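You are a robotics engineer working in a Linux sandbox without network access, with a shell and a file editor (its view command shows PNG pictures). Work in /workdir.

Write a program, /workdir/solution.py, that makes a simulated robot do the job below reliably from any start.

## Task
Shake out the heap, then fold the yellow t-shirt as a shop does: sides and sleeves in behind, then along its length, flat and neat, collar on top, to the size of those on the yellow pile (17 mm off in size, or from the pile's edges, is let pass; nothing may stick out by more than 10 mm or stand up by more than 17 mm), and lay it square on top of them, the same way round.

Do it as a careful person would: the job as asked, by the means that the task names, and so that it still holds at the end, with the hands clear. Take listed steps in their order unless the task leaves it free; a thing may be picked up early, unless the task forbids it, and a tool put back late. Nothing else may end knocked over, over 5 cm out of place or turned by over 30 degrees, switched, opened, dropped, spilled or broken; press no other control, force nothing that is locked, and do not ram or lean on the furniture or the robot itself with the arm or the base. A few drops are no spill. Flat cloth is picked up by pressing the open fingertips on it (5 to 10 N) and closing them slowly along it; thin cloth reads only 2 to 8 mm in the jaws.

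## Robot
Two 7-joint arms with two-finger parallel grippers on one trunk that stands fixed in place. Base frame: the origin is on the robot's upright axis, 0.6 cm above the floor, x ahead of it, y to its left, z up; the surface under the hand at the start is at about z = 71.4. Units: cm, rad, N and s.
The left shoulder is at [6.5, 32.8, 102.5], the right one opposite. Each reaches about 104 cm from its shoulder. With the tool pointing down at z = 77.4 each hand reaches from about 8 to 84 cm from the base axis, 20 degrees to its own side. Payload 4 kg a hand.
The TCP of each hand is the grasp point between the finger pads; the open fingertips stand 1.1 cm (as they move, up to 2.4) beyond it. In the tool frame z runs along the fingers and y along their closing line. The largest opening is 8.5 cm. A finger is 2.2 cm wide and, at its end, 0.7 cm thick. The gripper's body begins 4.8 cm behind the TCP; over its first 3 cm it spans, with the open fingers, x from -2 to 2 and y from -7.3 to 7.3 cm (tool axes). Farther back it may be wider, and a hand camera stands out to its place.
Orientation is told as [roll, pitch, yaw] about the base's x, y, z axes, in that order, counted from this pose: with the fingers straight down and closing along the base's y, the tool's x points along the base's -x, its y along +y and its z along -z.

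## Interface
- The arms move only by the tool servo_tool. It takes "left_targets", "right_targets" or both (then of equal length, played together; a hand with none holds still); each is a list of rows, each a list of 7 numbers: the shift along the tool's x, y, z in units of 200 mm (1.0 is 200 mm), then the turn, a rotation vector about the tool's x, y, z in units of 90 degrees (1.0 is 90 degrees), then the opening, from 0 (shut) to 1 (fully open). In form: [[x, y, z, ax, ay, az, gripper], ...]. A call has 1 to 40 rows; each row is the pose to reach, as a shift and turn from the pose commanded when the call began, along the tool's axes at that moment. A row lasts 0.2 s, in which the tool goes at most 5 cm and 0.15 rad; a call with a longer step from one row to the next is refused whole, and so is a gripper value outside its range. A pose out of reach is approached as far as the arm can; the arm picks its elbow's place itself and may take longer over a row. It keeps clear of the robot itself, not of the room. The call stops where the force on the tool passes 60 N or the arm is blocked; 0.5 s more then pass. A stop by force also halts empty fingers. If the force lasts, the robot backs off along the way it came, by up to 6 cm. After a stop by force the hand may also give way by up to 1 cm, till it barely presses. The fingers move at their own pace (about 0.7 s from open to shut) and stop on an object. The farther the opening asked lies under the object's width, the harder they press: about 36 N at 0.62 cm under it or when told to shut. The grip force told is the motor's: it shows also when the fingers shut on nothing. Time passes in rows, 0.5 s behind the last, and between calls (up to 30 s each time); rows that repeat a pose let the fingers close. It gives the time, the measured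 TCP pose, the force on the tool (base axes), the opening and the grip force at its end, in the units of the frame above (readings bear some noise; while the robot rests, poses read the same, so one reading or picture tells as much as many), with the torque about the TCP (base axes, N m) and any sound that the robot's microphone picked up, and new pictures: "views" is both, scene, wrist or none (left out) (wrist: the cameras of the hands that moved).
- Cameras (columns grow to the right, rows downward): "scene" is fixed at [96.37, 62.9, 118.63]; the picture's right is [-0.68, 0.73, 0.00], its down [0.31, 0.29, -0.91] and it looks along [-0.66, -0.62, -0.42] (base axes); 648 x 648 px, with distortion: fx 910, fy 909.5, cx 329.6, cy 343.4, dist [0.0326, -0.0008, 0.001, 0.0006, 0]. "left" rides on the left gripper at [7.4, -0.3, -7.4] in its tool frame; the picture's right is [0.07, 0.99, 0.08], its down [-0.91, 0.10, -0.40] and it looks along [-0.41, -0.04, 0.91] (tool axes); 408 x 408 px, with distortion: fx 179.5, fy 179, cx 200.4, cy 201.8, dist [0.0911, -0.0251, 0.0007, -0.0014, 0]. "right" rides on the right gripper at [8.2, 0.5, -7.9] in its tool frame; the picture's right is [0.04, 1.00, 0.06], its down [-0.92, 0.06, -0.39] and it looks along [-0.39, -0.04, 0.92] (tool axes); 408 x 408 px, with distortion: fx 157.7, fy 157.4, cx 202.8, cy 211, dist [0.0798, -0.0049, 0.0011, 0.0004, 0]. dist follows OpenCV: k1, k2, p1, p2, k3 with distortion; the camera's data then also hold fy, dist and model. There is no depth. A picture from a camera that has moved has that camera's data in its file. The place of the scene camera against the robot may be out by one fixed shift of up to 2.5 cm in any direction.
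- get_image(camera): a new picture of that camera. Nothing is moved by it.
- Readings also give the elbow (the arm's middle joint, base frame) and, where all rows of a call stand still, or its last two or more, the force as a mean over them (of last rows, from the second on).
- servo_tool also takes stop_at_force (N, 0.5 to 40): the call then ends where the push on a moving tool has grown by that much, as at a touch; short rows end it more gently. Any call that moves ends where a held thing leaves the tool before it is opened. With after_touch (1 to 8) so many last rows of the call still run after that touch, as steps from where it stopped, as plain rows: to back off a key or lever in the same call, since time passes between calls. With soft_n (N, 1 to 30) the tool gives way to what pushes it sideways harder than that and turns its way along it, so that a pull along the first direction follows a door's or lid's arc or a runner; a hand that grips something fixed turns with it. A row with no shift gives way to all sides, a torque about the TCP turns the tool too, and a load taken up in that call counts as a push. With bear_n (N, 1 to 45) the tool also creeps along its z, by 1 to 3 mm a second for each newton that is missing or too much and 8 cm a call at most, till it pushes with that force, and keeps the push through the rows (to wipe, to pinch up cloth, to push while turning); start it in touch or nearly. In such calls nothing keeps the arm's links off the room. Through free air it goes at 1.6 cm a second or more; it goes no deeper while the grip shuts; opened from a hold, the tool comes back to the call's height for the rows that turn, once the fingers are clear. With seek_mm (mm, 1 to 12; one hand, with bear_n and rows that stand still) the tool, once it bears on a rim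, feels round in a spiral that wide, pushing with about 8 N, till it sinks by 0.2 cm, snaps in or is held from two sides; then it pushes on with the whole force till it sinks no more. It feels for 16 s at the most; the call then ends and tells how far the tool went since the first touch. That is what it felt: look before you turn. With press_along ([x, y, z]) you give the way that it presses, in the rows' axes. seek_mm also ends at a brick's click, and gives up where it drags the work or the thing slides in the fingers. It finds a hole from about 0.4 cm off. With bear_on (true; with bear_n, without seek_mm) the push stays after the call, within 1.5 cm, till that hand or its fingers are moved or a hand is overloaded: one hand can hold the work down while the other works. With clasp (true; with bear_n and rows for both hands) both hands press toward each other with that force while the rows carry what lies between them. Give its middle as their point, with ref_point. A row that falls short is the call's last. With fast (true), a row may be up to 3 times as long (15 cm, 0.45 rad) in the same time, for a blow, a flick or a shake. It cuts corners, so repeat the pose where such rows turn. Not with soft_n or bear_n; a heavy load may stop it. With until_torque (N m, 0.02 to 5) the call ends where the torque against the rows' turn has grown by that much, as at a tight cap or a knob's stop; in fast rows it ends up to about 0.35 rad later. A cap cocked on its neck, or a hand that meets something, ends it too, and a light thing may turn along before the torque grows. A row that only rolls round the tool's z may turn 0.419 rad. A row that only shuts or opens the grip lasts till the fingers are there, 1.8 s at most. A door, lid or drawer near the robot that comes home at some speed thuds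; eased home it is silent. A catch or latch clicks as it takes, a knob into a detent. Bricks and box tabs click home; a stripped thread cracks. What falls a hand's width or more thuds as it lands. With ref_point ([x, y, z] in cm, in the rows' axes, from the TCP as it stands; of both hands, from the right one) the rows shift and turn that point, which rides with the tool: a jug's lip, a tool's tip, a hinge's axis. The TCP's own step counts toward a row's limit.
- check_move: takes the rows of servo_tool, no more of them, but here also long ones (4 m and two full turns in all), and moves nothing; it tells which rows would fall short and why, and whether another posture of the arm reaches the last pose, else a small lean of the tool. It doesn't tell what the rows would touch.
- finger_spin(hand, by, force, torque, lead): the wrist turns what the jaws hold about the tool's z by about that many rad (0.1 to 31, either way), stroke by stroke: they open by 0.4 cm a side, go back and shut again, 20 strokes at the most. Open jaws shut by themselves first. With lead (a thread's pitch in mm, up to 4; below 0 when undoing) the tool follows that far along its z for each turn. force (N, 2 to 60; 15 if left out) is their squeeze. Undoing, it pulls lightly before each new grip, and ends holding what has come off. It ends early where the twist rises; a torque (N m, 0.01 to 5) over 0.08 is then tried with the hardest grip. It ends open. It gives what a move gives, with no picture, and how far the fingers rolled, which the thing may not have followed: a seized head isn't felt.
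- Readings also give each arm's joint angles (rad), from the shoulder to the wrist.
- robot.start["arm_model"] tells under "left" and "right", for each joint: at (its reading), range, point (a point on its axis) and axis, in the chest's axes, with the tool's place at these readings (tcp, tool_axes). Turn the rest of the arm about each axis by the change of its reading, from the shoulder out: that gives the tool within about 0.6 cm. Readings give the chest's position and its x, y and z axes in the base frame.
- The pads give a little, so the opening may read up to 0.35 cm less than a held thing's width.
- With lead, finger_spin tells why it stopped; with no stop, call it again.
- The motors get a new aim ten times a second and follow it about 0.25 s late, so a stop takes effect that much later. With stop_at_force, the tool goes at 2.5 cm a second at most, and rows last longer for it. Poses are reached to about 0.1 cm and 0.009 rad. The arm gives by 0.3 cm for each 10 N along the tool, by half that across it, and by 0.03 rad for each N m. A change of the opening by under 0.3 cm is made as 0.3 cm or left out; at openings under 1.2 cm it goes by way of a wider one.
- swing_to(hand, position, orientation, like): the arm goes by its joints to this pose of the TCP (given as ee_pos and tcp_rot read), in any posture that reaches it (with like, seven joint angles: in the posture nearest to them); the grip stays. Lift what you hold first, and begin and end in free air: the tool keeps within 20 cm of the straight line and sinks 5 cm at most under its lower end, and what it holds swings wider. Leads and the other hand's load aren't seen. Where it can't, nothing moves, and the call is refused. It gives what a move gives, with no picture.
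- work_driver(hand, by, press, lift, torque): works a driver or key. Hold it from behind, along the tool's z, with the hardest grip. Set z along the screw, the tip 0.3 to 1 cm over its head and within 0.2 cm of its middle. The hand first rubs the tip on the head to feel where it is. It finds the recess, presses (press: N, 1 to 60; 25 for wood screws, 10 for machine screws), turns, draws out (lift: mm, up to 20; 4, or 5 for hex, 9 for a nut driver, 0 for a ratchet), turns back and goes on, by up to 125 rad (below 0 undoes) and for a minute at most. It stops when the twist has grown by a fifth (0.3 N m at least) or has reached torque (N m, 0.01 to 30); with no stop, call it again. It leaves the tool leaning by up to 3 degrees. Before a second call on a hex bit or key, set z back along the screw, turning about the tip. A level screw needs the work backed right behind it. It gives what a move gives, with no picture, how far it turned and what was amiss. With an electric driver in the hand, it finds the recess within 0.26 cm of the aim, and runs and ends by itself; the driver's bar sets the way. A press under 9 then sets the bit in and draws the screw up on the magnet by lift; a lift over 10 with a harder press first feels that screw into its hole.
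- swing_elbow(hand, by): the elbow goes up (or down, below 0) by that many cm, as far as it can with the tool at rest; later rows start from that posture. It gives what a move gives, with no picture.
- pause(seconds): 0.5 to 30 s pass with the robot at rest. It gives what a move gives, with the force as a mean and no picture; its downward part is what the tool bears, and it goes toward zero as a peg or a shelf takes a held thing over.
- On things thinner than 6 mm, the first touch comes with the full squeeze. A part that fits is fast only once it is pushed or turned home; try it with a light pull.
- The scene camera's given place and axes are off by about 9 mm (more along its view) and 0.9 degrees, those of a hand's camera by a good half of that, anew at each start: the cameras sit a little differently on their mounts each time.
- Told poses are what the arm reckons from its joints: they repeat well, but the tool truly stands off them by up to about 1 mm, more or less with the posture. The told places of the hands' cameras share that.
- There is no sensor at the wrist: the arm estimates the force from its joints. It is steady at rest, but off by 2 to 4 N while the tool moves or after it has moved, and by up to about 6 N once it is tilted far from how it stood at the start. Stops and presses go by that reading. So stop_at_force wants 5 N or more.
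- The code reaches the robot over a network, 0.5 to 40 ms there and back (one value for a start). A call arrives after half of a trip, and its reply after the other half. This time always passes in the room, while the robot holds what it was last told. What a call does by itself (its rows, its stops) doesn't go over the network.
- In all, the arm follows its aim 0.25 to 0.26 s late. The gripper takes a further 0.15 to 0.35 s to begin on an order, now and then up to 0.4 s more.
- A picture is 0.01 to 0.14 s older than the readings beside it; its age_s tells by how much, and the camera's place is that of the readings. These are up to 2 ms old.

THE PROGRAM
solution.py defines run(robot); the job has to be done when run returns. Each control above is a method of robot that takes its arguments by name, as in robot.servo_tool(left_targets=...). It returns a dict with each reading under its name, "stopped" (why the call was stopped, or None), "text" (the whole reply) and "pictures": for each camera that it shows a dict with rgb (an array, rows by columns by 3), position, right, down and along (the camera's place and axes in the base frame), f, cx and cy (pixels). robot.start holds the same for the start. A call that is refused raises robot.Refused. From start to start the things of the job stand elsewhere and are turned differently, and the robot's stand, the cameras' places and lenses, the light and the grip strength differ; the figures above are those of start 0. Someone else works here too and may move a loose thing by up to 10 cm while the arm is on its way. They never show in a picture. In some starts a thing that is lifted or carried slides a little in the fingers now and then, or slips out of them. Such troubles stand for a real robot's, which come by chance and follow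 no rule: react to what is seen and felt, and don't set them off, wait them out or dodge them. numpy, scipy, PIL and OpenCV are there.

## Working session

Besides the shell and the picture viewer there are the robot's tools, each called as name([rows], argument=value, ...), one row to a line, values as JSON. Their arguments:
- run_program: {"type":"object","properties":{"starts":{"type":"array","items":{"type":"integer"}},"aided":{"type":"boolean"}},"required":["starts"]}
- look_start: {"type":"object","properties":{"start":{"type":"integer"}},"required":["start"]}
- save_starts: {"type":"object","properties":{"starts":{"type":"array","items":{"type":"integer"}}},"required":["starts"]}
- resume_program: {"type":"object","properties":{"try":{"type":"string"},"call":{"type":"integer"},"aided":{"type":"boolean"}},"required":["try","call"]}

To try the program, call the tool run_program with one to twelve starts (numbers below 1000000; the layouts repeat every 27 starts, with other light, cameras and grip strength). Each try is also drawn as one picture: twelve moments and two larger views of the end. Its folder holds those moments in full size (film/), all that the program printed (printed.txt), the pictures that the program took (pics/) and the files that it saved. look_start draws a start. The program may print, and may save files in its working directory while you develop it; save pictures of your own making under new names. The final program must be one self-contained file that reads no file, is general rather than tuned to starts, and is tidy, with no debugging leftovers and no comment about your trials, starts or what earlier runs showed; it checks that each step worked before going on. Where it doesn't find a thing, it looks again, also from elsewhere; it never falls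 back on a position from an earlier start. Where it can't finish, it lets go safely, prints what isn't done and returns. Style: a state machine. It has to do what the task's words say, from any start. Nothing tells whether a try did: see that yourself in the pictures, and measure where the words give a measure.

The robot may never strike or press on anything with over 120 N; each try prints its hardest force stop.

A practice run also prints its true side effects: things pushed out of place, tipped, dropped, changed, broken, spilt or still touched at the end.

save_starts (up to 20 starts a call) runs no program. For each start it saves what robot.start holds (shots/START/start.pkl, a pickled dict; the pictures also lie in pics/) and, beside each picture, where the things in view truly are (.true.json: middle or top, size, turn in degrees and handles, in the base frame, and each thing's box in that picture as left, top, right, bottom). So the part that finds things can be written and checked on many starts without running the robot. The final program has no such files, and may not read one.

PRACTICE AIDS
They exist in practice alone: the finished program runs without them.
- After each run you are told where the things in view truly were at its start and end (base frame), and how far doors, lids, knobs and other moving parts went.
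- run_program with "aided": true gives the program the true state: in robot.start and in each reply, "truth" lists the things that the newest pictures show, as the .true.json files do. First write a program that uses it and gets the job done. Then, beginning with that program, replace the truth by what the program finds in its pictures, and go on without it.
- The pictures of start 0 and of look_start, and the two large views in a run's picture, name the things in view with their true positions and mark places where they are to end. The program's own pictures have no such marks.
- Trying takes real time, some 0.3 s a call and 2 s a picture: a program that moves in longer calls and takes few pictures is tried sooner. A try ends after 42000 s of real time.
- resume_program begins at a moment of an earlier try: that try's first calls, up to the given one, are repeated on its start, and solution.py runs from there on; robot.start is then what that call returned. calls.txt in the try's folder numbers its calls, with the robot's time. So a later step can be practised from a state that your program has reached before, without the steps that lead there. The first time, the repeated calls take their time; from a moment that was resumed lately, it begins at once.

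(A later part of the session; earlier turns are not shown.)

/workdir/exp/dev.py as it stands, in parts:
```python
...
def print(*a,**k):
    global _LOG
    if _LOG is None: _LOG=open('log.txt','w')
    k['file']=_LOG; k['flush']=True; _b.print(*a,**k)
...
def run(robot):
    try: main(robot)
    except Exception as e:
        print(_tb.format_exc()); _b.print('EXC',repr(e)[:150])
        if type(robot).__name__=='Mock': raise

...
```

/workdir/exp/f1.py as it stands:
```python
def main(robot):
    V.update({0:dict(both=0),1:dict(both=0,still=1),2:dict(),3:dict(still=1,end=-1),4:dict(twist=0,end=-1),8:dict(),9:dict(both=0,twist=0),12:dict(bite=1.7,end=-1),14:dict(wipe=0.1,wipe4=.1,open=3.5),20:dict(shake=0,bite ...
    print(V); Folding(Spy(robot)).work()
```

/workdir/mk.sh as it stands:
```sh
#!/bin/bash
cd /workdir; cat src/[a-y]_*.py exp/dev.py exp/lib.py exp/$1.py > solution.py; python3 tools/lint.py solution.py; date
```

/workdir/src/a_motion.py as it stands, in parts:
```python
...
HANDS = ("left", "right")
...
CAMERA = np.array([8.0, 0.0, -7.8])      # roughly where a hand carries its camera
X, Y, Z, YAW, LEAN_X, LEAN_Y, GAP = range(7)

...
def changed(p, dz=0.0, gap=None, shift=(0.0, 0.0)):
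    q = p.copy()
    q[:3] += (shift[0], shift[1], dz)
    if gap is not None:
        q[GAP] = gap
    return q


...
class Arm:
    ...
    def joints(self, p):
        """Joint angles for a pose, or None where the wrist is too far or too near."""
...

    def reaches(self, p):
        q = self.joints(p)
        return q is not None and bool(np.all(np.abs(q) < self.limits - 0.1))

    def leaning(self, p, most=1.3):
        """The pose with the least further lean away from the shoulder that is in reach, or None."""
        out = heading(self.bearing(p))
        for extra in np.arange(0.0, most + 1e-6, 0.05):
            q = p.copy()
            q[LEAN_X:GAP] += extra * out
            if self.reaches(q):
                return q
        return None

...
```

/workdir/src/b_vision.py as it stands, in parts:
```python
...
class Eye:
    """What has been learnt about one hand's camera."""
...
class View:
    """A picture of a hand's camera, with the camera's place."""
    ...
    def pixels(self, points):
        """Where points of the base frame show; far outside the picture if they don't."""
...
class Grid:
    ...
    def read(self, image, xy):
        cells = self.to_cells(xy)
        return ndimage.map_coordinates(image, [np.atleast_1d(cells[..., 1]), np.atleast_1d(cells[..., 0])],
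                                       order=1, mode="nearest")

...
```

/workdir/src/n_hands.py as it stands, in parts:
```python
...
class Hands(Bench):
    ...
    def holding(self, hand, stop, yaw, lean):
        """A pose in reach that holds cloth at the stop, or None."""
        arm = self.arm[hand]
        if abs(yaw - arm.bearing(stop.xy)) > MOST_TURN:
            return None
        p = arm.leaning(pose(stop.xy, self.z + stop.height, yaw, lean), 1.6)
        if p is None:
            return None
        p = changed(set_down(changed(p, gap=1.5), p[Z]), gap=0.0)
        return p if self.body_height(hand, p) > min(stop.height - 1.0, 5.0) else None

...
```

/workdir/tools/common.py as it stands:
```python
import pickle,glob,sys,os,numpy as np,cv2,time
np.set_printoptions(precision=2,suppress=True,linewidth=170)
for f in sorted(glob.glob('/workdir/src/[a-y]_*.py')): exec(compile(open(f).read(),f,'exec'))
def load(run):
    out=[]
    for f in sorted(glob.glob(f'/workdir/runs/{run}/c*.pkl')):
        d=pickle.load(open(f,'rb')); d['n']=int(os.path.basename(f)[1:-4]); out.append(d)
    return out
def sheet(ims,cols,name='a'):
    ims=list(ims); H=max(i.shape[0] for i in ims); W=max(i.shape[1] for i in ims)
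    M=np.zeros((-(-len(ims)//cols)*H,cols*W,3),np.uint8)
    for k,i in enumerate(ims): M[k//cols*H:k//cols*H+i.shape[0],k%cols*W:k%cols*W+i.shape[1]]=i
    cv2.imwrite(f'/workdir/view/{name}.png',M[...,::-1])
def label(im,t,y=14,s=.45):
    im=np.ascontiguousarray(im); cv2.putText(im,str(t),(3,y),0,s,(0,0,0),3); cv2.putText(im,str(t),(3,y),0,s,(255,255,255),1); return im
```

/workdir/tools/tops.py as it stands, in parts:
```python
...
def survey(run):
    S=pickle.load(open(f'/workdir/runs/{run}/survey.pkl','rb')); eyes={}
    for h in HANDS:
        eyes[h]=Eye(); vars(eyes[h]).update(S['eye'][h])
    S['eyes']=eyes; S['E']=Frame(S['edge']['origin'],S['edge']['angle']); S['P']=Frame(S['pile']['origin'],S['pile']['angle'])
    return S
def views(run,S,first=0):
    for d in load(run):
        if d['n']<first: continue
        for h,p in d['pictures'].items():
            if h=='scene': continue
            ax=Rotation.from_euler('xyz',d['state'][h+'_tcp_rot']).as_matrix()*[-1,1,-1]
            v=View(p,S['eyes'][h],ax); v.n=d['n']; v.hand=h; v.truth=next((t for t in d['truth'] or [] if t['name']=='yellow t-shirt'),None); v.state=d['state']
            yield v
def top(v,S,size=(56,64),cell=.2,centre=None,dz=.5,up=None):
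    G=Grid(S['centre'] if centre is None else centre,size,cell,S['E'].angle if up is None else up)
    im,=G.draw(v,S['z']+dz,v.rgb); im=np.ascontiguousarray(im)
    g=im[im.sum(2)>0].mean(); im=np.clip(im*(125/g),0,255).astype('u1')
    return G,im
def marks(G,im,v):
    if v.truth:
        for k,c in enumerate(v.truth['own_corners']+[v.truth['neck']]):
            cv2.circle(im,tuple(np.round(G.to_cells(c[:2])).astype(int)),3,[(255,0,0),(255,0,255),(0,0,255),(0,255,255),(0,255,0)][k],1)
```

```bash
cd /workdir && python3 - <<'EOF'
p='src/a_motion.py'; s=open(p).read()
s=s.replace('''    def reaches(self, p):
        q = self.joints(p)
        return q is not None and bool(np.all(np.abs(q) < self.limits - 0.1))
''','''    def reaches(self, p, joints=7):
        q = self.joints(p)
        return q is not None and bool(np.all((np.abs(q) < self.limits - JOINT_MARGINS)[:joints]))
''').replace('''            if self.reaches(q):
                return q
''','''            if self.reaches(q, joints=6):
                return q
''').replace("X, Y, Z, YAW","JOINT_MARGINS = np.array([0.1] * 6 + [0.35])\nX, Y, Z, YAW")
open(p,'w').write(s)
p='src/n_hands.py'; s=open(p).read()
s=s.replace('''        if p is None:
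            return None
        p = changed(set_down''','''        if p is None or not arm.reaches(p):
            return None
        p = changed(set_down''')
open(p,'w').write(s)
EOF
sed -i 's/    print(V); /    print(" ",V); /' exp/f1.py
./mk.sh f1 && OMP_NUM_THREADS=1 timeout 570 python3 tools/mock.py 0 1 2 3 4 8 9 12 14 20 21 26 | cut -c1-260
```

```text
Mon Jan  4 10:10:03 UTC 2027
0 t=258 cpu=7 check 16 0.39 1.29 1.14 SIDEWAYS -1.5 True 1.29 0.45 0.11 0.35 0.17 1.09 0.47
1 t=261 cpu=7 check 16 0.39 0.78 1.20 SIDEWAYS -1.5 True 0.78 0.30 0.17 0.51 0.19 1.23 0.44
2 t=250 cpu=8 check 16 0.38 0.45 1.54 SIDEWAYS -1.5 True 0.45 0.31 0.09 0.53 1.32 0.43
3 t=253 cpu=8 check 16 0.39 0.80 1.10 SIDEWAYS -1.5 True 0.80 0.33 0.11 0.72 1.05 0.51
    clash t=237.9 -0.4
4 t=245 cpu=8 check 16 0.25 0.33 0.75 SIDEWAYS -1.5 True 0.33 0.23 0.14 0.75 0.85 0.28
8 t=256 cpu=8 check 16 0.39 0.55 1.35 SIDEWAYS -1.5 True 0.54 0.31 0.17 1.03 1.43 0.42
9 t=254 cpu=7 check 16 0.24 0.72 0.59 SIDEWAYS -1.5 True 0.72 0.26 0.09 0.33 0.18 0.67 0.27
12 t=252 cpu=8 check 16 0.40 0.46 1.69 SIDEWAYS -1.5 True 0.46 0.30 0.09 0.63 1.61 0.52
14 t=250 cpu=8 check 16 0.39 0.54 1.19 SIDEWAYS -1.5 True 0.54 0.30 0.17 0.96 1.29 0.42
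20 t=253 cpu=10 check 16 0.39 0.45 SIDEWAYS -1.5 False 0.53 1.76 SIDEWAYS -1.7 True 0.53 0.31 0.13 1.43 1.67 0.42
21 t=262 cpu=9 check 16 0.39 0.45 1.63 SIDEWAYS -1.5 True 0.45 0.30 0.13 0.30 0.14 1.49 0.49
26 t=244 cpu=7 check 16 0.39 0.80 0.96 SIDEWAYS -1.5 True 0.79 1.96 0.86 0.95 0.54
```

run_program(starts=[0,1,2,3,4,8,9,12,14,20,21,26], aided=true)

```text
start 0: the program ran to its end; ended at 355 s after 195 calls; force stops 0; side effects: child tee is still touched; picture: runs/013_start0/film.png
truly, at the start (base frame, cm): yellow t-shirt middle [66.7, 17.1, 74.7], its own corners (two of the hem, then the upper outer ends) [[68.9, 20.1, 71.5], [69.6, 15.3, 71.6], [66.9, 10.8, 71.5], [59.6, 23.9, 71.5]], the middle of its top edge [66.5, 12.3, 74.8], 19% lying open; folded yellow t-shirt middle [71.9, -29.6, 74.5], turned -91.0 degrees; folded yellow t-shirt middle [72.0, -29.0, 72.4], turned -94.0 degrees
truly, at the end (base frame, cm): yellow t-shirt middle [67.0, 6.2, 71.8], its own corners (two of the hem, then the upper outer ends) [[87.3, 10.4, 73.2], [89.3, -9.7, 72.2], [54.5, -11.1, 73.7], [57.9, 31.3, 71.7]], the middle of its top edge [47.7, 7.2, 71.6], 90% lying open; welcome tray middle [67.3, 55.0, 72.6], turned -96.0 degrees; brandy flask middle [85.3, 45.5, 76.3], turned -112.0 degrees; brandy flask middle [87.0, 52.5, 76.3], turned -85.0 degrees; brandy flask middle [92.7, 45.2, 76.3], turned -114.0 degrees; embroidered towel middle [96.8, 25.6, 73.9], its own corners [[91.5, 28.4, 71.5], [95.9, 15.4, 71.5], [104.7, 18.9, 71.5], [88.4, 38.9, 71.6]], 20% lying open; brandy flask middle [93.8, 52.0, 76.3], turned -60.0 degrees

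start 1: the program ran to its end; ended at 301 s after 180 calls; force stops 0; side effects: child tee is still touched; picture: runs/013_start1/film.png
truly, at the start (base frame, cm): yellow t-shirt middle [66.7, 26.9, 74.0], its own corners (two of the hem, then the upper outer ends) [[64.8, 34.6, 71.2], [66.6, 29.4, 71.2], [73.4, 21.3, 71.2], [57.4, 27.8, 71.2]], the middle of its top edge [70.4, 20.9, 72.8], 20% lying open; welcome tray middle [55.1, 69.6, 72.2], turned -84.0 degrees; brandy flask middle [74.7, 66.4, 75.9], turned -84.0 degrees
truly, at the end (base frame, cm): yellow t-shirt middle [65.3, 18.2, 71.5], its own corners (two of the hem, then the upper outer ends) [[84.2, 26.2, 72.6], [86.9, 14.5, 73.2], [59.8, -4.5, 72.9], [51.4, 34.6, 72.1]], the middle of its top edge [45.9, 14.9, 71.2], 83% lying open; folded yellow t-shirt middle [74.2, -13.9, 72.0], turned -82.0 degrees; folded yellow t-shirt middle [74.2, -14.5, 74.2], turned -80.0 degrees; welcome tray middle [55.1, 69.6, 72.2], turned -84.0 degrees

start 2: the program ran to its end; ended at 319 s after 184 calls; force stops 0; side effects: child tee is still touched; picture: runs/013_start2/film.png
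truly, at the start (base frame, cm): yellow t-shirt middle [54.2, 41.7, 75.6], its own corners (two of the hem, then the upper outer ends) [[51.4, 39.6, 72.9], [51.6, 42.4, 73.3], [50.5, 52.4, 73.8], [62.4, 38.9, 72.9]], the middle of its top edge [54.8, 44.7, 78.8], 19% lying open; welcome tray middle [43.5, 76.7, 74.0], turned -74.0 degrees
truly, at the end (base frame, cm): yellow t-shirt middle [51.7, 31.3, 74.3], its own corners (two of the hem, then the upper outer ends) [[42.2, 32.0, 78.9], [45.5, 21.6, 74.8], [46.6, 34.6, 74.6], [52.5, 27.0, 74.0]], the middle of its top edge [40.9, 27.6, 73.0], 28% lying open; folded yellow t-shirt middle [71.6, 6.1, 73.8], turned -71.0 degrees; folded yellow t-shirt middle [71.8, 4.9, 75.9], turned -69.0 degrees; welcome tray middle [43.5, 76.7, 74.0], turned -74.0 degrees; brandy flask middle [64.6, 72.1, 77.7], turned -67.0 degrees; embroidered towel middle [81.8, 55.7, 75.4], its own corners [[75.8, 56.8, 72.9], [83.9, 45.7, 72.9], [91.7, 51.9, 72.9], [69.8, 65.9, 73.2]], 21% lying open

start 3: the program ran to its end; ended at 327 s after 213 calls; force stops 0; side effects: none; picture: runs/013_start3/film.png
truly, at the start (base frame, cm): yellow t-shirt middle [62.3, 23.3, 75.6], its own corners (two of the hem, then the upper outer ends) [[64.6, 28.0, 72.8], [65.9, 23.0, 72.9], [63.0, 16.7, 72.7], [55.6, 27.5, 72.7]], the middle of its top edge [62.1, 17.9, 75.4], 19% lying open; welcome tray middle [59.4, 63.2, 73.8], turned -89.0 degrees; folded yellow t-shirt middle [61.0, -15.4, 75.8], turned -59.0 degrees; brandy flask middle [78.7, 53.4, 77.5], turned -83.0 degrees; folded yellow t-shirt middle [60.6, -15.6, 73.6], turned -62.0 degrees
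truly, at the end (base frame, cm): yellow t-shirt middle [61.3, -15.7, 77.8], its own corners (two of the hem, then the upper outer ends) [[61.8, -3.0, 74.3], [73.8, -20.5, 76.5], [68.5, -14.4, 77.5], [64.2, -14.0, 79.0]], the middle of its top edge [71.3, -8.7, 75.6], 34% lying open; folded yellow t-shirt middle [61.0, -15.4, 75.8], turned -59.0 degrees; folded yellow t-shirt middle [60.6, -15.6, 73.6], turned -62.0 degrees; welcome tray middle [59.4, 63.2, 73.8], turned -89.0 degrees

start 4: the program ran to its end; ended at 332 s after 192 calls; force stops 0; side effects: child tee is still touched; picture: runs/013_start4/film.png
truly, at the start (base frame, cm): yellow t-shirt middle [63.8, 26.1, 75.9], its own corners (two of the hem, then the upper outer ends) [[68.8, 27.6, 72.8], [67.6, 30.0, 72.8], [58.3, 21.4, 72.8], [73.1, 25.8, 72.8]], the middle of its top edge [65.1, 25.4, 72.9], 19% lying open; folded yellow t-shirt middle [61.5, -5.5, 75.8], turned -55.0 degrees; folded yellow t-shirt middle [61.1, -5.7, 73.7], turned -58.0 degrees; welcome tray middle [53.1, 69.0, 73.9], turned -84.0 degrees
truly, at the end (base frame, cm): yellow t-shirt middle [63.2, 27.4, 73.1], its own corners (two of the hem, then the upper outer ends) [[82.8, 35.7, 76.5], [82.3, 14.3, 73.9], [50.1, 9.5, 74.2], [52.1, 45.4, 75.5]], the middle of its top edge [43.7, 27.4, 72.9], 86% lying open; welcome tray middle [53.1, 69.0, 73.9], turned -84.0 degrees; brandy flask middle [74.1, 65.6, 77.6], turned -69.0 degrees; brandy flask middle [71.3, 74.0, 77.6], turned -84.0 degrees; embroidered towel middle [87.0, 47.4, 74.8], its own corners [[81.2, 49.0, 72.8], [88.1, 37.1, 72.8], [96.1, 42.2, 72.8], [76.3, 58.8, 72.9]], 21% lying open; brandy flask middle [83.1, 68.9,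 77.6], turned -105.0 degrees; brandy flask middle [79.5, 75.3, 77.6], turned -73.0 degrees; brandy flask middle [73.9, 81.3, 77.6], turned -109.0 degrees

start 8: the program ran to its end; ended at 442 s after 229 calls; force stops 0; side effects: none; picture: runs/013_start8/film.png
truly, at the start (base frame, cm): yellow t-shirt middle [59.7, 27.9, 73.4], its own corners (two of the hem, then the upper outer ends) [[58.2, 37.4, 71.4], [60.9, 33.4, 72.8], [48.8, 34.3, 72.9], [69.1, 21.1, 71.3]], the middle of its top edge [53.9, 35.4, 71.3], 25% lying open; welcome tray middle [55.3, 67.8, 72.4], turned -84.0 degrees; brandy flask middle [75.2, 59.6, 76.1], turned -86.0 degrees; folded yellow t-shirt middle [66.6, -4.4, 74.3], turned -108.0 degrees
truly, at the end (base frame, cm): yellow t-shirt middle [70.7, 31.0, 72.6], its own corners (two of the hem, then the upper outer ends) [[74.7, 10.4, 71.7], [52.8, 17.3, 71.8], [68.7, 21.7, 72.8], [75.0, 37.4, 71.3]], the middle of its top edge [71.2, 46.6, 71.8], 39% lying open; brandy flask middle [75.2, 59.6, 76.1], turned -86.0 degrees; folded yellow t-shirt middle [66.6, -4.4, 74.3], turned -108.0 degrees; folded yellow t-shirt middle [66.3, -3.6, 72.2], turned -111.0 degrees; brandy flask middle [76.2, 67.5, 76.1], turned -59.0 degrees; brandy flask middle [84.1, 64.4, 76.1], turned -69.0 degrees; embroidered towel middle [90.0, 44.8, 73.7], its own corners [[84.2, 46.5, 71.3], [91.1, 34.7, 71.3], [99.1, 39.7, 71.3], [79.2, 56.2, 71.4]], 20% lying open; brandy flask middle [82.8, 71.8, 76.1], turned -87.0 degrees; welcome tray middle [55.3, 67.8, 72.4], turned -84.0 degrees; brandy flask middle [73.5, 78.2, 76.1], turned -84.0 degrees

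start 9: the program ran to its end; ended at 354 s after 192 calls; force stops 0; side effects: none; picture: runs/013_start9/film.png
truly, at the start (base frame, cm): yellow t-shirt middle [64.7, 12.3, 74.5], its own corners (two of the hem, then the upper outer ends) [[62.3, 5.9, 71.8], [65.1, 10.6, 73.3], [71.8, 3.2, 71.8], [58.0, 23.7, 71.8]], the middle of its top edge [72.5, 13.0, 72.0], 24% lying open; folded yellow t-shirt middle [57.9, -26.3, 74.8], turned -104.0 degrees; folded yellow t-shirt middle [57.7, -26.4, 72.7], turned -106.0 degrees; welcome tray middle [58.8, 53.5, 72.9], turned -98.0 degrees
truly, at the end (base frame, cm): yellow t-shirt middle [62.8, 8.3, 74.2], its own corners (two of the hem, then the upper outer ends) [[58.0, 8.1, 76.8], [70.7, 8.6, 71.8], [69.0, 12.7, 71.8], [64.8, 9.1, 74.1]], the middle of its top edge [61.1, 6.7, 72.8], 20% lying open; folded yellow t-shirt middle [57.9, -26.3, 74.8], turned -104.0 degrees; folded yellow t-shirt middle [57.7, -26.4, 72.7], turned -106.0 degrees; embroidered towel middle [91.0, 28.2, 73.9], its own corners [[85.5, 30.8, 71.7], [90.5, 18.0, 71.7], [99.3, 21.8, 71.7], [82.0, 41.1, 71.9]], 21% lying open

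start 12: the program ran to its end; ended at 423 s after 223 calls; force stops 0; side effects: child tee is still touched; picture: runs/013_start12/film.png
truly, at the start (base frame, cm): yellow t-shirt middle [58.4, 43.4, 74.6], its own corners (two of the hem, then the upper outer ends) [[54.9, 47.9, 72.3], [54.7, 51.7, 72.3], [63.3, 50.0, 75.4], [63.1, 47.0, 72.2]], the middle of its top edge [61.0, 39.9, 77.7], 22% lying open; welcome tray middle [47.6, 75.7, 73.3], turned -78.0 degrees; brandy flask middle [68.4, 70.6, 77.0], turned -46.0 degrees; brandy flask middle [66.1, 81.3, 77.0], turned -78.0 degrees
truly, at the end (base frame, cm): yellow t-shirt middle [59.3, 39.3, 75.4], its own corners (two of the hem, then the upper outer ends) [[64.8, 41.7, 76.1], [59.5, 36.6, 83.4], [60.0, 40.3, 73.9], [64.1, 35.6, 72.2]], the middle of its top edge [55.3, 46.6, 72.3], 18% lying open; embroidered towel middle [84.6, 56.5, 74.6], its own corners [[78.6, 57.6, 72.2], [86.8, 46.5, 72.2], [94.1, 52.4, 72.2], [72.6, 66.7, 72.3]], 20% lying open; brandy flask middle [68.4, 70.6, 77.0], turned -46.0 degrees; folded yellow t-shirt middle [72.7, 3.6, 73.1], turned -111.0 degrees; folded yellow t-shirt middle [73.0, 2.8, 75.2], turned -109.0 degrees; brandy flask middle [77.5, 74.9, 77.0], turned -94.0 degrees; welcome tray middle [47.6, 75.7, 73.3], turned -78.0 degrees; brandy flask middle [73.0, 79.4, 77.0], turned -37.0 degrees; brandy flask middle [66.1, 81.3, 77.0], turned -78.0 degrees

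start 14: the program ran to its end; ended at 311 s after 175 calls; force stops 0; side effects: child tee is still touched; picture: runs/013_start14/film.png
truly, at the start (base frame, cm): yellow t-shirt middle [64.9, 28.2, 73.6], its own corners (two of the hem, then the upper outer ends) [[69.1, 31.9, 71.3], [65.3, 30.2, 71.4], [57.7, 34.9, 71.2], [71.5, 20.2, 71.2]], the middle of its top edge [55.0, 26.7, 71.7], 25% lying open; welcome tray middle [56.3, 68.4, 72.3], turned -87.0 degrees; brandy flask middle [75.5, 63.2, 76.0], turned -86.0 degrees; brandy flask middle [75.0, 70.0, 76.0], turned -86.0 degrees; brandy flask middle [81.1, 69.8, 76.0], turned -70.0 degrees; brandy flask middle [75.4, 80.7, 76.0], turned -130.0 degrees
truly, at the end (base frame, cm): yellow t-shirt middle [62.9, 26.5, 71.5], its own corners (two of the hem, then the upper outer ends) [[82.7, 34.6, 72.7], [85.8, 14.5, 72.3], [54.5, 1.9, 72.3], [52.6, 49.1, 71.7]], the middle of its top edge [43.5, 25.5, 71.8], 90% lying open; welcome tray middle [56.3, 68.4, 72.3], turned -87.0 degrees; brandy flask middle [75.5, 63.2, 76.0], turned -86.0 degrees; brandy flask middle [75.0, 70.0, 76.0], turned -86.0 degrees; brandy flask middle [81.1, 69.8, 76.0], turned -70.0 degrees; embroidered towel middle [90.1, 43.0, 73.6], its own corners [[84.4, 44.9, 71.2], [91.0, 32.8, 71.2], [99.1, 37.7, 71.2], [79.6, 54.7, 71.4]], 20% lying open; brandy flask middle [87.5, 64.1, 76.0], turned -46.0 degrees; brandy flask middle [75.4, 80.7, 76.0], turned -130.0 degrees

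start 20: the program ran to its end; ended at 271 s after 154 calls; force stops 0; side effects: none; picture: runs/013_start20/film.png
truly, at the start (base frame, cm): yellow t-shirt middle [56.5, 42.8, 74.6], its own corners (two of the hem, then the upper outer ends) [[46.8, 41.7, 72.3], [48.9, 47.0, 72.9], [53.9, 48.9, 72.2], [61.7, 33.8, 72.2]], the middle of its top edge [59.0, 46.3, 72.9], 24% lying open; welcome tray middle [42.8, 77.1, 73.3], turned -76.0 degrees; brandy flask middle [67.3, 75.9, 77.0], turned -130.0 degrees; folded yellow t-shirt middle [70.1, 4.8, 75.3], turned -98.0 degrees; folded yellow t-shirt middle [69.7, 5.5, 73.1], turned -101.0 degrees; embroidered towel middle [80.6, 59.5, 74.6], its own corners [[74.6, 60.4, 72.2], [83.3, 49.7, 72.2], [90.4, 55.9, 72.2], [68.2, 69.2, 72.4]], 20% lying open; brandy flask middle [64.3, 84.0, 77.0], turned -133.0 degrees; brandy flask middle [74.3, 80.0, 77.0], turned -63.0 degrees
truly, at the end (base frame, cm): yellow t-shirt middle [55.9, 36.8, 72.6], its own corners (two of the hem, then the upper outer ends) [[75.3, 46.8, 74.5], [81.5, 28.5, 73.0], [48.4, 16.8, 74.2], [40.7, 51.7, 73.9]], the middle of its top edge [36.5, 32.7, 72.3], 85% lying open; welcome tray middle [42.8, 77.1, 73.3], turned -76.0 degrees; brandy flask middle [67.3, 75.9, 77.0], turned -130.0 degrees; brandy flask middle [64.3, 84.0, 77.0], turned -133.0 degrees; embroidered towel middle [80.6, 59.5, 74.6], its own corners [[74.6, 60.4, 72.2], [83.3, 49.7, 72.2], [90.4, 55.9, 72.2], [68.2, 69.2, 72.4]], 20% lying open

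start 21: the program ran to its end; ended at 234 s after 129 calls; force stops 0; side effects: none; picture: runs/013_start21/film.png
truly, at the start (base frame, cm): yellow t-shirt middle [64.5, 31.1, 74.9], its own corners (two of the hem, then the upper outer ends) [[67.8, 33.0, 71.8], [65.5, 38.1, 71.7], [59.3, 30.9, 71.7], [68.7, 23.2, 72.3]], the middle of its top edge [67.8, 23.2, 71.9], 18% lying open; welcome tray middle [47.6, 74.2, 72.8], turned -78.0 degrees; brandy flask middle [67.9, 69.3, 76.5], turned -106.0 degrees
truly, at the end (base frame, cm): yellow t-shirt middle [60.4, 31.6, 72.1], its own corners (two of the hem, then the upper outer ends) [[80.1, 40.7, 73.4], [85.0, 22.9, 72.2], [55.3, 6.8, 72.6], [47.4, 52.0, 72.3]], the middle of its top edge [40.8, 26.9, 71.8], 88% lying open; welcome tray middle [47.6, 74.2, 72.8], turned -78.0 degrees; brandy flask middle [67.9, 69.3, 76.5], turned -106.0 degrees; embroidered towel middle [84.6, 55.0, 74.1], its own corners [[78.6, 56.2, 71.7], [86.7, 45.1, 71.7], [94.1, 51.0, 71.7], [72.6, 65.3, 71.8]], 20% lying open; folded yellow t-shirt middle [72.9, 4.3, 72.6], turned -108.0 degrees

start 26: the program ran to its end; ended at 486 s after 262 calls; force stops 0; side effects: none; picture: runs/013_start26/film.png
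truly, at the start (base frame, cm): yellow t-shirt middle [58.5, 13.9, 74.9], its own corners (two of the hem, then the upper outer ends) [[50.1, 11.9, 71.7], [54.0, 11.1, 71.6], [65.8, 10.5, 71.8], [51.5, 15.7, 71.6]], the middle of its top edge [64.2, 15.6, 71.9], 17% lying open; folded yellow t-shirt middle [67.1, -17.2, 74.6], turned -55.0 degrees; folded yellow t-shirt middle [66.6, -17.4, 72.5], turned -58.0 degrees
truly, at the end (base frame, cm): yellow t-shirt middle [65.5, -17.9, 77.3], its own corners (two of the hem, then the upper outer ends) [[71.9, -5.3, 77.5], [76.7, -18.3, 76.1], [70.3, -18.8, 76.5], [64.5, -15.8, 76.1]], the middle of its top edge [71.8, -11.5, 79.3], 29% lying open; folded yellow t-shirt middle [66.8, -17.7, 74.6], turned -55.0 degrees; folded yellow t-shirt middle [66.6, -17.4, 72.5], turned -58.0 degrees; welcome tray middle [57.6, 57.4, 72.7], turned -88.0 degrees
```

```bash
cd /workdir && cat > tools/story.py <<'EOF'
import sys,glob,re
for f in sorted(glob.glob(f'/workdir/runs/{sys.argv[1]}*/log.txt'),key=lambda f:int(f.split('start')[1].split('/')[0])):
    out=[]
    for l in open(f):
        l=l.rstrip()
        if l.startswith(('   #','      truth','  {','centre','PLAN','SIDEWAYS')): continue
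        l=re.sub(r'-?\d+\.\d{3,}',lambda m:'%.1f'%float(m.group()),l); l=re.sub(r'\s+',' ',l).replace('STATE ','>').replace('SEEN area','').replace('sort_out','')
        out.append(l.strip())
    print(f.split('/')[-2][4:],' '.join(out[1:])); print()
EOF
python3 tools/story.py 013
```

```text
start0 > 48 268 hem 0.00 ink 0.0 >shake_out 52 >spread 81 WIDTH 48.6 > 94 972 hem 0.66 ink 0.0 >lift_by_tips 98 >shake_out 98 >spread 127 WIDTH 48.7 > 138 1093 hem 0.65 ink 0.0 >lift_by_tips 142 >spread 147 WIDTH 50.7 > 157 1066 hem 0.99 ink 0.0 flat 0.56 up True rolled 9.6 off [51.82 -1.95] 174.2 >lift_by_hem 161 > 174 1468 hem 1.00 ink 0.0 flat 0.97 up False rolled 0.1 off [-0.14 -0.79] -0.0 >fold_side 178 fold_side: a pinch took no cloth >recover 195

start1 > 48 282 hem 0.00 ink 0.0 >shake_out 52 >spread 81 WIDTH 49.7 > 93 817 hem 0.00 ink 0.0 >lift_by_tips 97 >spread 102 WIDTH 48.9 > 114 1011 hem 1.00 ink 0.0 flat 0.62 up True rolled 12.5 off [52.17 2.87] -175.9 >lift_by_hem 118 > 131 1447 hem 1.00 ink 0.0 flat 1.00 up False rolled -0.3 off [0.03 0.79] -0.2 >fold_side 135 SIDE moved [-1.42 -0.82] -0.5 1.0 [(2, -10.3, 15.7), (10, -12.2, 15.8), (20, -14.4, 15.9), (30, -20.3, 23.1), (38, -17.9, 18.7)] >fold_side 163 fold_side: a pinch took no cloth >recover 180

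start2 > 48 261 hem 0.00 ink 0.0 >shake_out 52 >spread 81 WIDTH 43.9 > 92 787 hem 0.00 ink 0.0 >lift_by_tips 96 >spread 101 WIDTH 34.5 > 111 1065 hem 1.00 ink 0.0 flat 0.72 up True rolled 9.7 off [49.6 1.23] 173.6 >lift_by_hem 115 > 128 1467 hem 1.00 ink 0.0 flat 0.88 up False rolled 0.1 off [-0.47 0.16] 3.7 >fold_side 132 SIDE moved [-0.79 -0.95] -0.1 1.0 [(2, -9.6, 15.8), (10, -10.4, 15.7), (20, -10.1, 16.1), (30, -9.6, 23.2), (38, -9.0, 19.3)] >fold_side 160 SIDE moved [0. 0.] 0.0 0.3 [(2, -9.0, 9.5), (10, -9.7, 9.3), (20, -9.4, 9.4), (30, -8.9, 9.4), (38, -8.3, 9.3)] >fold_length 176 STRIP 44.3 18.4 fold_length: the cloth slipped out of a hand >recover 184

start3 > 48 284 hem 0.00 ink 0.0 >shake_out 52 >spread 81 WIDTH 47.0 > 94 569 hem 0.84 ink 50.6 flat 0.16 up False rolled 13.4 off [28.83 22.49] -127.0 >lift_by_hem 98 > 111 1030 hem 0.99 ink 52.2 flat 0.68 up True rolled 10.0 off [21.93 26.14] -84.6 >lift_by_hem 115 > 128 1412 hem 1.00 ink 0.0 flat 0.99 up False rolled -0.2 off [-0.46 0.81] -3.4 >fold_side 132 SIDE moved [-1.67 -0.36] -2.2 0.9 [(2, -9.9, 15.7), (10, -11.0, 15.8), (20, -10.7, 15.9), (30, -9.7, 20.0), (38, -9.0, 18.1)] >fold_side 160 SIDE moved [0. 0.] 0.0 1.0 [(2, -11.1, 8.8), (10, -11.8, 8.8), (20, -11.3, 8.6), (30, -10.7, 8.4), (38, -10.2, 8.5)] >fold_length 176 STRIP 43.7 19.5 >stack 188 PACKET 22.9 20.5 [(-8, -9.2, 9.2), (-4, -9.8, 9.7), (0, -10.3, 10.3), (4, -10.8, 10.6), (8, -11.3, 10.9)] >check 209 RESULT [ 0.74 -0.38] -0.5 23.9 21.2

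start4 > 48 279 hem 0.00 ink 1.8 >shake_out 52 >spread 81 WIDTH 42.4 > 96 714 hem 0.75 ink 0.0 flat 0.30 up True rolled 13.4 off [30.24 20.5 ] -127.2 >lift_by_hem 100 > 113 1015 hem 0.67 ink 9.4 >lift_by_tips 117 >spread 122 WIDTH 46.9 > 133 791 hem 0.49 ink 0.0 >lift_by_tips 137 >spread 142 WIDTH 46.9 > 154 1057 hem 1.00 ink 0.0 flat 0.69 up True rolled 10.2 off [48.29 1.26] 174.3 >lift_by_hem 158 > 171 1364 hem 1.00 ink 0.0 flat 1.00 up False rolled 2.1 off [-2.89 0.94] 0.4 >fold_side 175 fold_side: a pinch took no cloth >recover 192

start8 > 48 364 hem 0.00 ink 0.0 >shake_out 52 >spread 81 WIDTH 49.3 > 92 912 hem 0.77 ink 0.0 flat 0.42 up True rolled 1.3 off [18.7 18.81] -89.7 >lift_by_hem 96 lift_by_hem: the cloth slipped out of a hand >recover 102 > 107 245 hem 0.00 ink 0.0 >shake_out 111 >spread 140 WIDTH 51.5 > 151 1103 hem 0.48 ink 0.0 >lift_by_tips 155 >spread 160 WIDTH 46.8 > 170 838 hem 0.68 ink 0.0 >lift_by_tips 174 >spread 179 WIDTH 44.1 > 189 672 hem 0.48 ink 0.0 >lift_by_tips 193 >spread 198 WIDTH 48.2 > 209 760 hem 0.65 ink 0.0 >lift_by_tips 213 >spread 218 WIDTH 43.8 > 229 : the shirt wouldn't come to lie neatly

start9 > 48 355 hem 0.00 ink 0.0 >shake_out 52 >spread 81 WIDTH 49.2 > 93 836 hem 0.63 ink 0.0 >lift_by_tips 97 >spread 102 WIDTH 50.1 > 112 1143 hem 1.00 ink 0.0 flat 0.50 up True rolled 10.3 off [53.83 -1.45] 175.0 >lift_by_hem 116 > 129 1493 hem 0.00 ink 0.0 >lift_by_tips 133 >spread 138 WIDTH 50.9 > 147 1049 hem 0.00 ink 0.0 >lift_by_tips 151 >spread 156 WIDTH 35.5 > 166 1358 hem 0.84 ink 51.2 flat 0.91 up True rolled 0.9 off [ 17.61 -24.42] 64.7 >lift_by_hem 170 lift_by_hem: the cloth slipped out of a hand >recover 176 > 181 240 hem 0.00 ink 0.0 >shake_out 185 shake_out: the cloth slipped out of a hand >recover 191 > 192 : the shirt wouldn't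 come to lie neatly

start12 > 48 341 hem 0.00 ink 0.0 >shake_out 52 >spread 81 WIDTH 48.2 > 93 982 hem 0.82 ink 0.0 flat 0.46 up True rolled 4.8 off [ 24.26 -21.9 ] 113.4 >lift_by_hem 97 > 110 1348 hem 1.00 ink 49.8 flat 0.84 up True rolled 0.2 off [-1.33 -0.78] 6.5 >lift_by_hem 114 > 127 1000 hem 0.85 ink 0.0 flat 0.61 up False rolled 11.4 off [20.82 29.27] -86.8 >lift_by_hem 131 lift_by_hem: a pinch took no cloth >recover 136 > 141 267 hem 0.00 ink 0.0 >shake_out 145 >spread 174 WIDTH 46.1 > 185 899 hem 0.65 ink 51.0 >lift_by_tips 189 >spread 194 WIDTH 51.4 > 205 1055 hem 1.00 ink 9.0 flat 0.58 up False rolled 10.5 off [50.78 0.49] 179.7 >lift_by_hem 209 lift_by_hem: a hand didn't get to its place >recover 218 > 223 : the shirt wouldn't come to lie neatly

start14 > 48 343 hem 0.00 ink 0.0 >shake_out 52 shake_out: the cloth slipped out of a hand >recover 71 > 72 705 hem 0.71 ink 14.0 >shake_out 76 >spread 105 WIDTH 50.5 > 117 892 hem 0.00 ink 0.0 >lift_by_tips 121 >spread 126 WIDTH 45.8 > 137 1052 hem 0.99 ink 0.0 flat 0.66 up True rolled 11.1 off [48.67 -3.03] 175.7 >lift_by_hem 141 > 154 1462 hem 1.00 ink 0.0 flat 1.00 up False rolled 0.3 off [-0.97 -0.26] 1.0 >fold_side 158 fold_side: a pinch took no cloth >recover 175

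start20 > 51 355 hem 0.00 ink 0.0 >shake_out 55 >spread 85 WIDTH 48.1 > 98 827 hem 0.00 ink 0.0 >lift_by_tips 102 >spread 107 WIDTH 47.3 > 117 1049 hem 0.99 ink 0.0 flat 0.65 up True rolled 11.1 off [50.25 -3.6 ] 175.9 >lift_by_hem 121 > 133 1450 hem 1.00 ink 0.0 flat 0.99 up False rolled -0.7 off [ 0.84 -0.35] 0.7 >fold_side 137 fold_side: a pinch took no cloth >recover 154

start21 > 48 262 hem 0.00 ink 0.0 >shake_out 52 >spread 81 WIDTH 44.4 > 91 1037 hem 1.00 ink 0.0 flat 0.63 up True rolled 12.3 off [49.94 -7.51] 168.5 >lift_by_hem 95 > 107 1488 hem 1.00 ink 0.0 flat 1.00 up False rolled -0.2 off [-0.72 0.41] 1.9 >fold_side 111 fold_side: the cloth slipped out of a hand >recover 129

start26 > 48 234 hem 0.00 ink 0.0 >shake_out 52 >spread 81 WIDTH 47.2 > 91 739 hem 0.59 ink 47.0 >lift_by_tips 95 >shake_out 95 >spread 124 WIDTH 51.7 > 136 1049 hem 0.79 ink 59.0 flat 0.49 up False rolled 7.9 off [27.61 23.66] -101.8 >lift_by_hem 140 >lift_by_tips 140 >spread 145 WIDTH 50.8 > 155 992 hem 1.00 ink 13.7 flat 0.54 up False rolled 11.2 off [49.89 1.75] -177.8 >lift_by_hem 159 > 172 956 hem 1.00 ink 0.0 flat 0.52 up False rolled 11.1 off [22.65 26.92] -89.5 >lift_by_hem 176 > 189 1415 hem 1.00 ink 0.0 flat 1.00 up False rolled -0.3 off [-0.29 -1.02] 1.5 >fold_side 193 SIDE moved [-0.42 -1.06] 0.3 0.9 [(2, -8.8, 15.8), (10, -8.3, 15.8), (20, -8.9, 15.9), (30, -8.4, 19.2), (38, -9.1, 18.9)] >fold_side 209 SIDE moved [0. 0.] 0.0 0.7 [(2, -7.8, 10.1), (10, -8.3, 10.5), (20, -9.1, 9.6), (30, -9.5, 8.7), (38, -10.8, 7.5)] >fold_length 225 STRIP 43.6 18.2 >stack 237 PACKET 22.0 19.3 [(-8, -9.1, 8.9), (-4, -9.7, 9.7), (0, -10.0, 10.0), (4, -9.8, 9.9), (8, -9.7, 9.5)] >check 258 RESULT [0.3 0.13] 0.9 23.8 20.3
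```

```bash
cd /workdir && cat > tools/both.py <<'EOF'
exec(open('/workdir/tools/tops.py').read())
def tiles(run,lo,hi,scene=True,size=(56,64),cell=.2):
    S=survey(run); ims={}
    for v in views(run,S,lo):
        if v.n>hi: break
        onpile=np.linalg.norm(v.position[:2]-S['P'].origin)<14 or v.position[2]-S['z']<40 and np.linalg.norm((v.position+v.tool_axes[:,2]*(S['pile_z']-v.position[2])/v.tool_axes[2,2])[:2]-S['P'].origin)<6
        G,im=top(v,S,size=np.array(size)/(1.7 if onpile else 1),cell=cell/(1.7 if onpile else 1),centre=S['P'].origin if onpile else S['centre']+0*S['E'].ahead,dz=4.5 if onpile else .5); marks(G,im,v); ims[v.n]=label(im,f'{run[9:]}#{v.n} {v.truth and v.truth["lies_open"]} {v.truth and round(v.truth["top_z"]-S["z"],1)}')
    for d in load(run) if scene else []:
        if 'scene' in d['pictures'] and lo<=d['n']<=hi:
            v=View(d['pictures']['scene'],Eye(),None); st=d['state']; P=[np.array(st[h+'_ee_pos']) for h in HANDS if st[h+'_ee_pos'][2]<S['z']+16 or st[h+'_opening']<1.5]
            t=next((t for t in d['truth'] or [] if t['name']=='yellow t-shirt'),None)
            P=np.array(P+(t['corners'] if t else [np.r_[S['centre'],S['z']]])); uv=np.clip(v.pixels(P),0,648); c=(uv.min(0)+uv.max(0))/2; W,H=int(size[1]/cell),int(size[0]/cell)
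            k=min(max((np.ptp(uv[:,0])+70)/W,(np.ptp(uv[:,1])+70)/H,.6),648/W); c=np.clip(c,[k*W/2,k*H/2],[648-k*W/2,648-k*H/2])
            im=cv2.warpAffine(v.rgb,np.array([[k,0,c[0]-k*W/2],[0,k,c[1]-k*H/2]]),(W,H),flags=cv2.WARP_INVERSE_MAP|cv2.INTER_LINEAR)
            ims[d['n']]=label(np.clip(im*min(1.7,125/im.mean()),0,255).astype('u1'),d['n'])
    return [ims[k] for k in sorted(ims)]
if __name__=='__main__':
    T=[]
    for a in sys.argv[2:]:
        st,r=a.split(':'); T+=tiles(f'{sys.argv[1]}_start{st}',*map(int,r.rstrip('w').split('-')),not r.endswith('w'))
    sheet(T,min(len(T),5))
EOF
python3 tools/both.py 013 26:190-270
```

```text
(no output)
```

View /workdir/view/a.png

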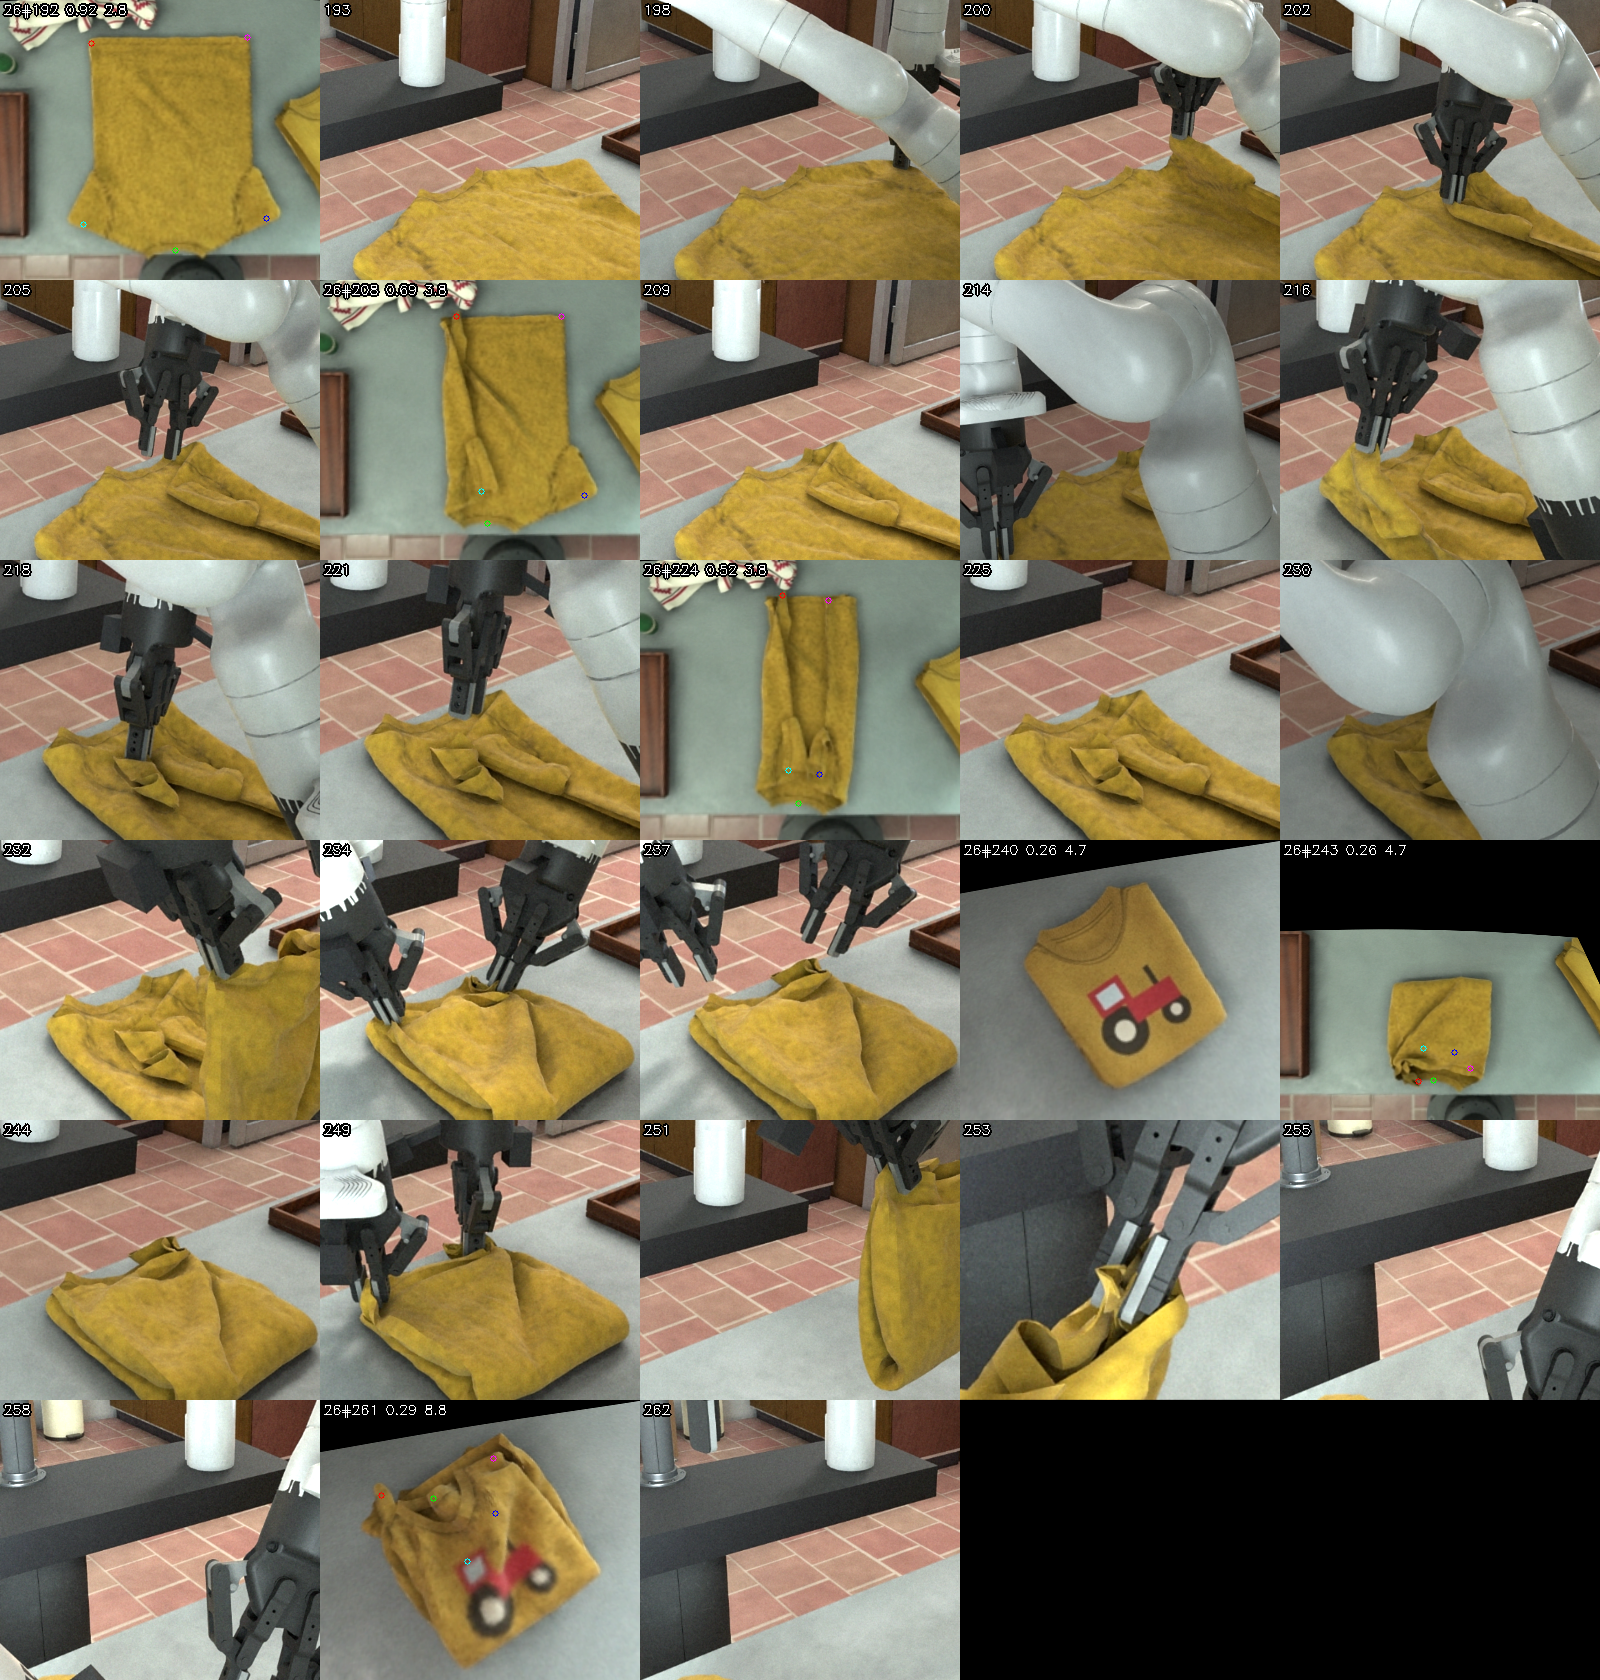

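```bash
cd /workdir && python3 tools/both.py 013 3:129-270w 2:129-200w 1:132-200w 0:175-200w 4:172-200w 14:155-200w 20:134-200w 21:108-200w 9:130-135w 12:111-135w; for s in 0 14 21; do grep -v truth runs/013_start$s/log.txt | grep -v get_image | tail -9 | cut -c1-200; done
```

```text
   #188 servo_tool l1  t=344.8 real=2770 | l [85.49, 12.11, 74.79] F[-0.1, -1.0, -0.4] o=2.52
   #189 servo_tool l5  t=346.4 real=2778 | l [86.78, 10.79, 78.75] F[1.0, 0.2, -3.8] o=2.52
PLAN 0.10 0 ('left', array([55.46, 29.44, 71.25,  0.11,  0.  ,  0.  ,  3.8 ]), array([56.02,  2.78, 72.51, -0.08,  0.  ,  0.  ,  0.  ]))
   #191 servo_tool l7 r7 {'fast': True} t=349.4 real=2781 | l [55.49, 29.3, 89.38] F[-0.1, 0.1, -0.2] o=3.82 | r [44.59, -49.99, 105.57] F[-1.2, 0.5, 0.4] o=2.52
   #192 servo_tool l5  t=351.0 real=2785 | l [55.39, 29.36, 73.99] F[-0.3, 1.5, -0.8] o=3.82
   #193 servo_tool l5 {'bear_n': 7} t=352.5 real=2795 | l [55.53, 29.27, 73.77] F[-2.6, 0.9, 6.7] o=3.85
   #194 servo_tool l3  t=354.4 real=2808 | l [55.74, 29.08, 73.9] F[-1.5, -1.9, 9.2] o=0.0
fold_side: a pinch took no cloth
STATE recover 195
   #168 servo_tool l1  t=300.8 real=2329 | l [80.85, 34.05, 74.34] F[-1.4, 2.6, 0.4] o=3.53
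   #169 servo_tool l3  t=301.9 real=2339 | l [80.91, 33.98, 78.35] F[-2.4, 0.8, 0.5] o=3.53
PLAN 0.17 0 ('left', array([49.91, 47.31, 70.95,  0.21,  0.  ,  0.  ,  3.8 ]), array([52.47, 24.28, 72.21, -0.  ,  0.  , -0.  ,  0.  ]))
   #171 servo_tool l6 r6 {'fast': True} t=304.6 real=2343 | l [49.79, 47.31, 88.96] F[-3.0, 2.1, 2.9] o=3.85 | r [47.68, -39.01, 105.27] F[-0.5, 0.4, -0.1] o=3.46
   #172 servo_tool l5  t=306.1 real=2349 | l [49.79, 47.24, 73.65] F[-2.0, 0.7, 3.0] o=3.85
   #173 servo_tool l5 {'bear_n': 7} t=307.6 real=2364 | l [49.87, 47.33, 73.55] F[-2.9, 0.4, 7.7] o=3.88
   #174 servo_tool l3  t=310.7 real=2396 | l [49.92, 47.3, 73.69] F[-3.4, 1.6, 8.7] o=0.0
fold_side: a pinch took no cloth
STATE recover 175
   #122 servo_tool l6  t=215.8 real=1579 | l [79.18, 40.57, 78.41] F[-1.0, -0.4, -1.3] o=2.54
PLAN 0.13 0 ('left', array([43.01, 51.47, 71.41,  0.43,  0.  ,  0.  ,  3.8 ]), array([49.26, 27.2 , 72.67,  0.05,  0.  , -0.  ,  0.  ]))
   #124 servo_tool l7 r7 {'fast': True} t=218.2 real=1584 | l [42.93, 51.13, 89.49] F[-1.3, -2.4, -1.7] o=3.78 | r [47.99, -34.6, 105.77] F[0.0, -2.0, 0.5] o=2.54
   #125 servo_tool l5  t=219.7 real=1585 | l [42.96, 51.2, 73.99] F[-1.1, -0.5, -1.9] o=3.78
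   #126 servo_tool l5 {'bear_n': 7} t=221.3 real=1590 | l [42.97, 51.23, 73.83] F[-3.4, -0.6, 7.5] o=3.82
   #127 servo_tool l3  t=232.4 real=1599 | l [43.11, 51.26, 73.94] F[-1.8, -0.7, 8.6] o=0.16
   #129 servo_tool l7  t=234.3 real=1603 | l [46.57, 38.48, 83.75] F[-1.9, 0.5, -0.9] o=0.0
fold_side: the cloth slipped out of a hand
STATE recover 129
```

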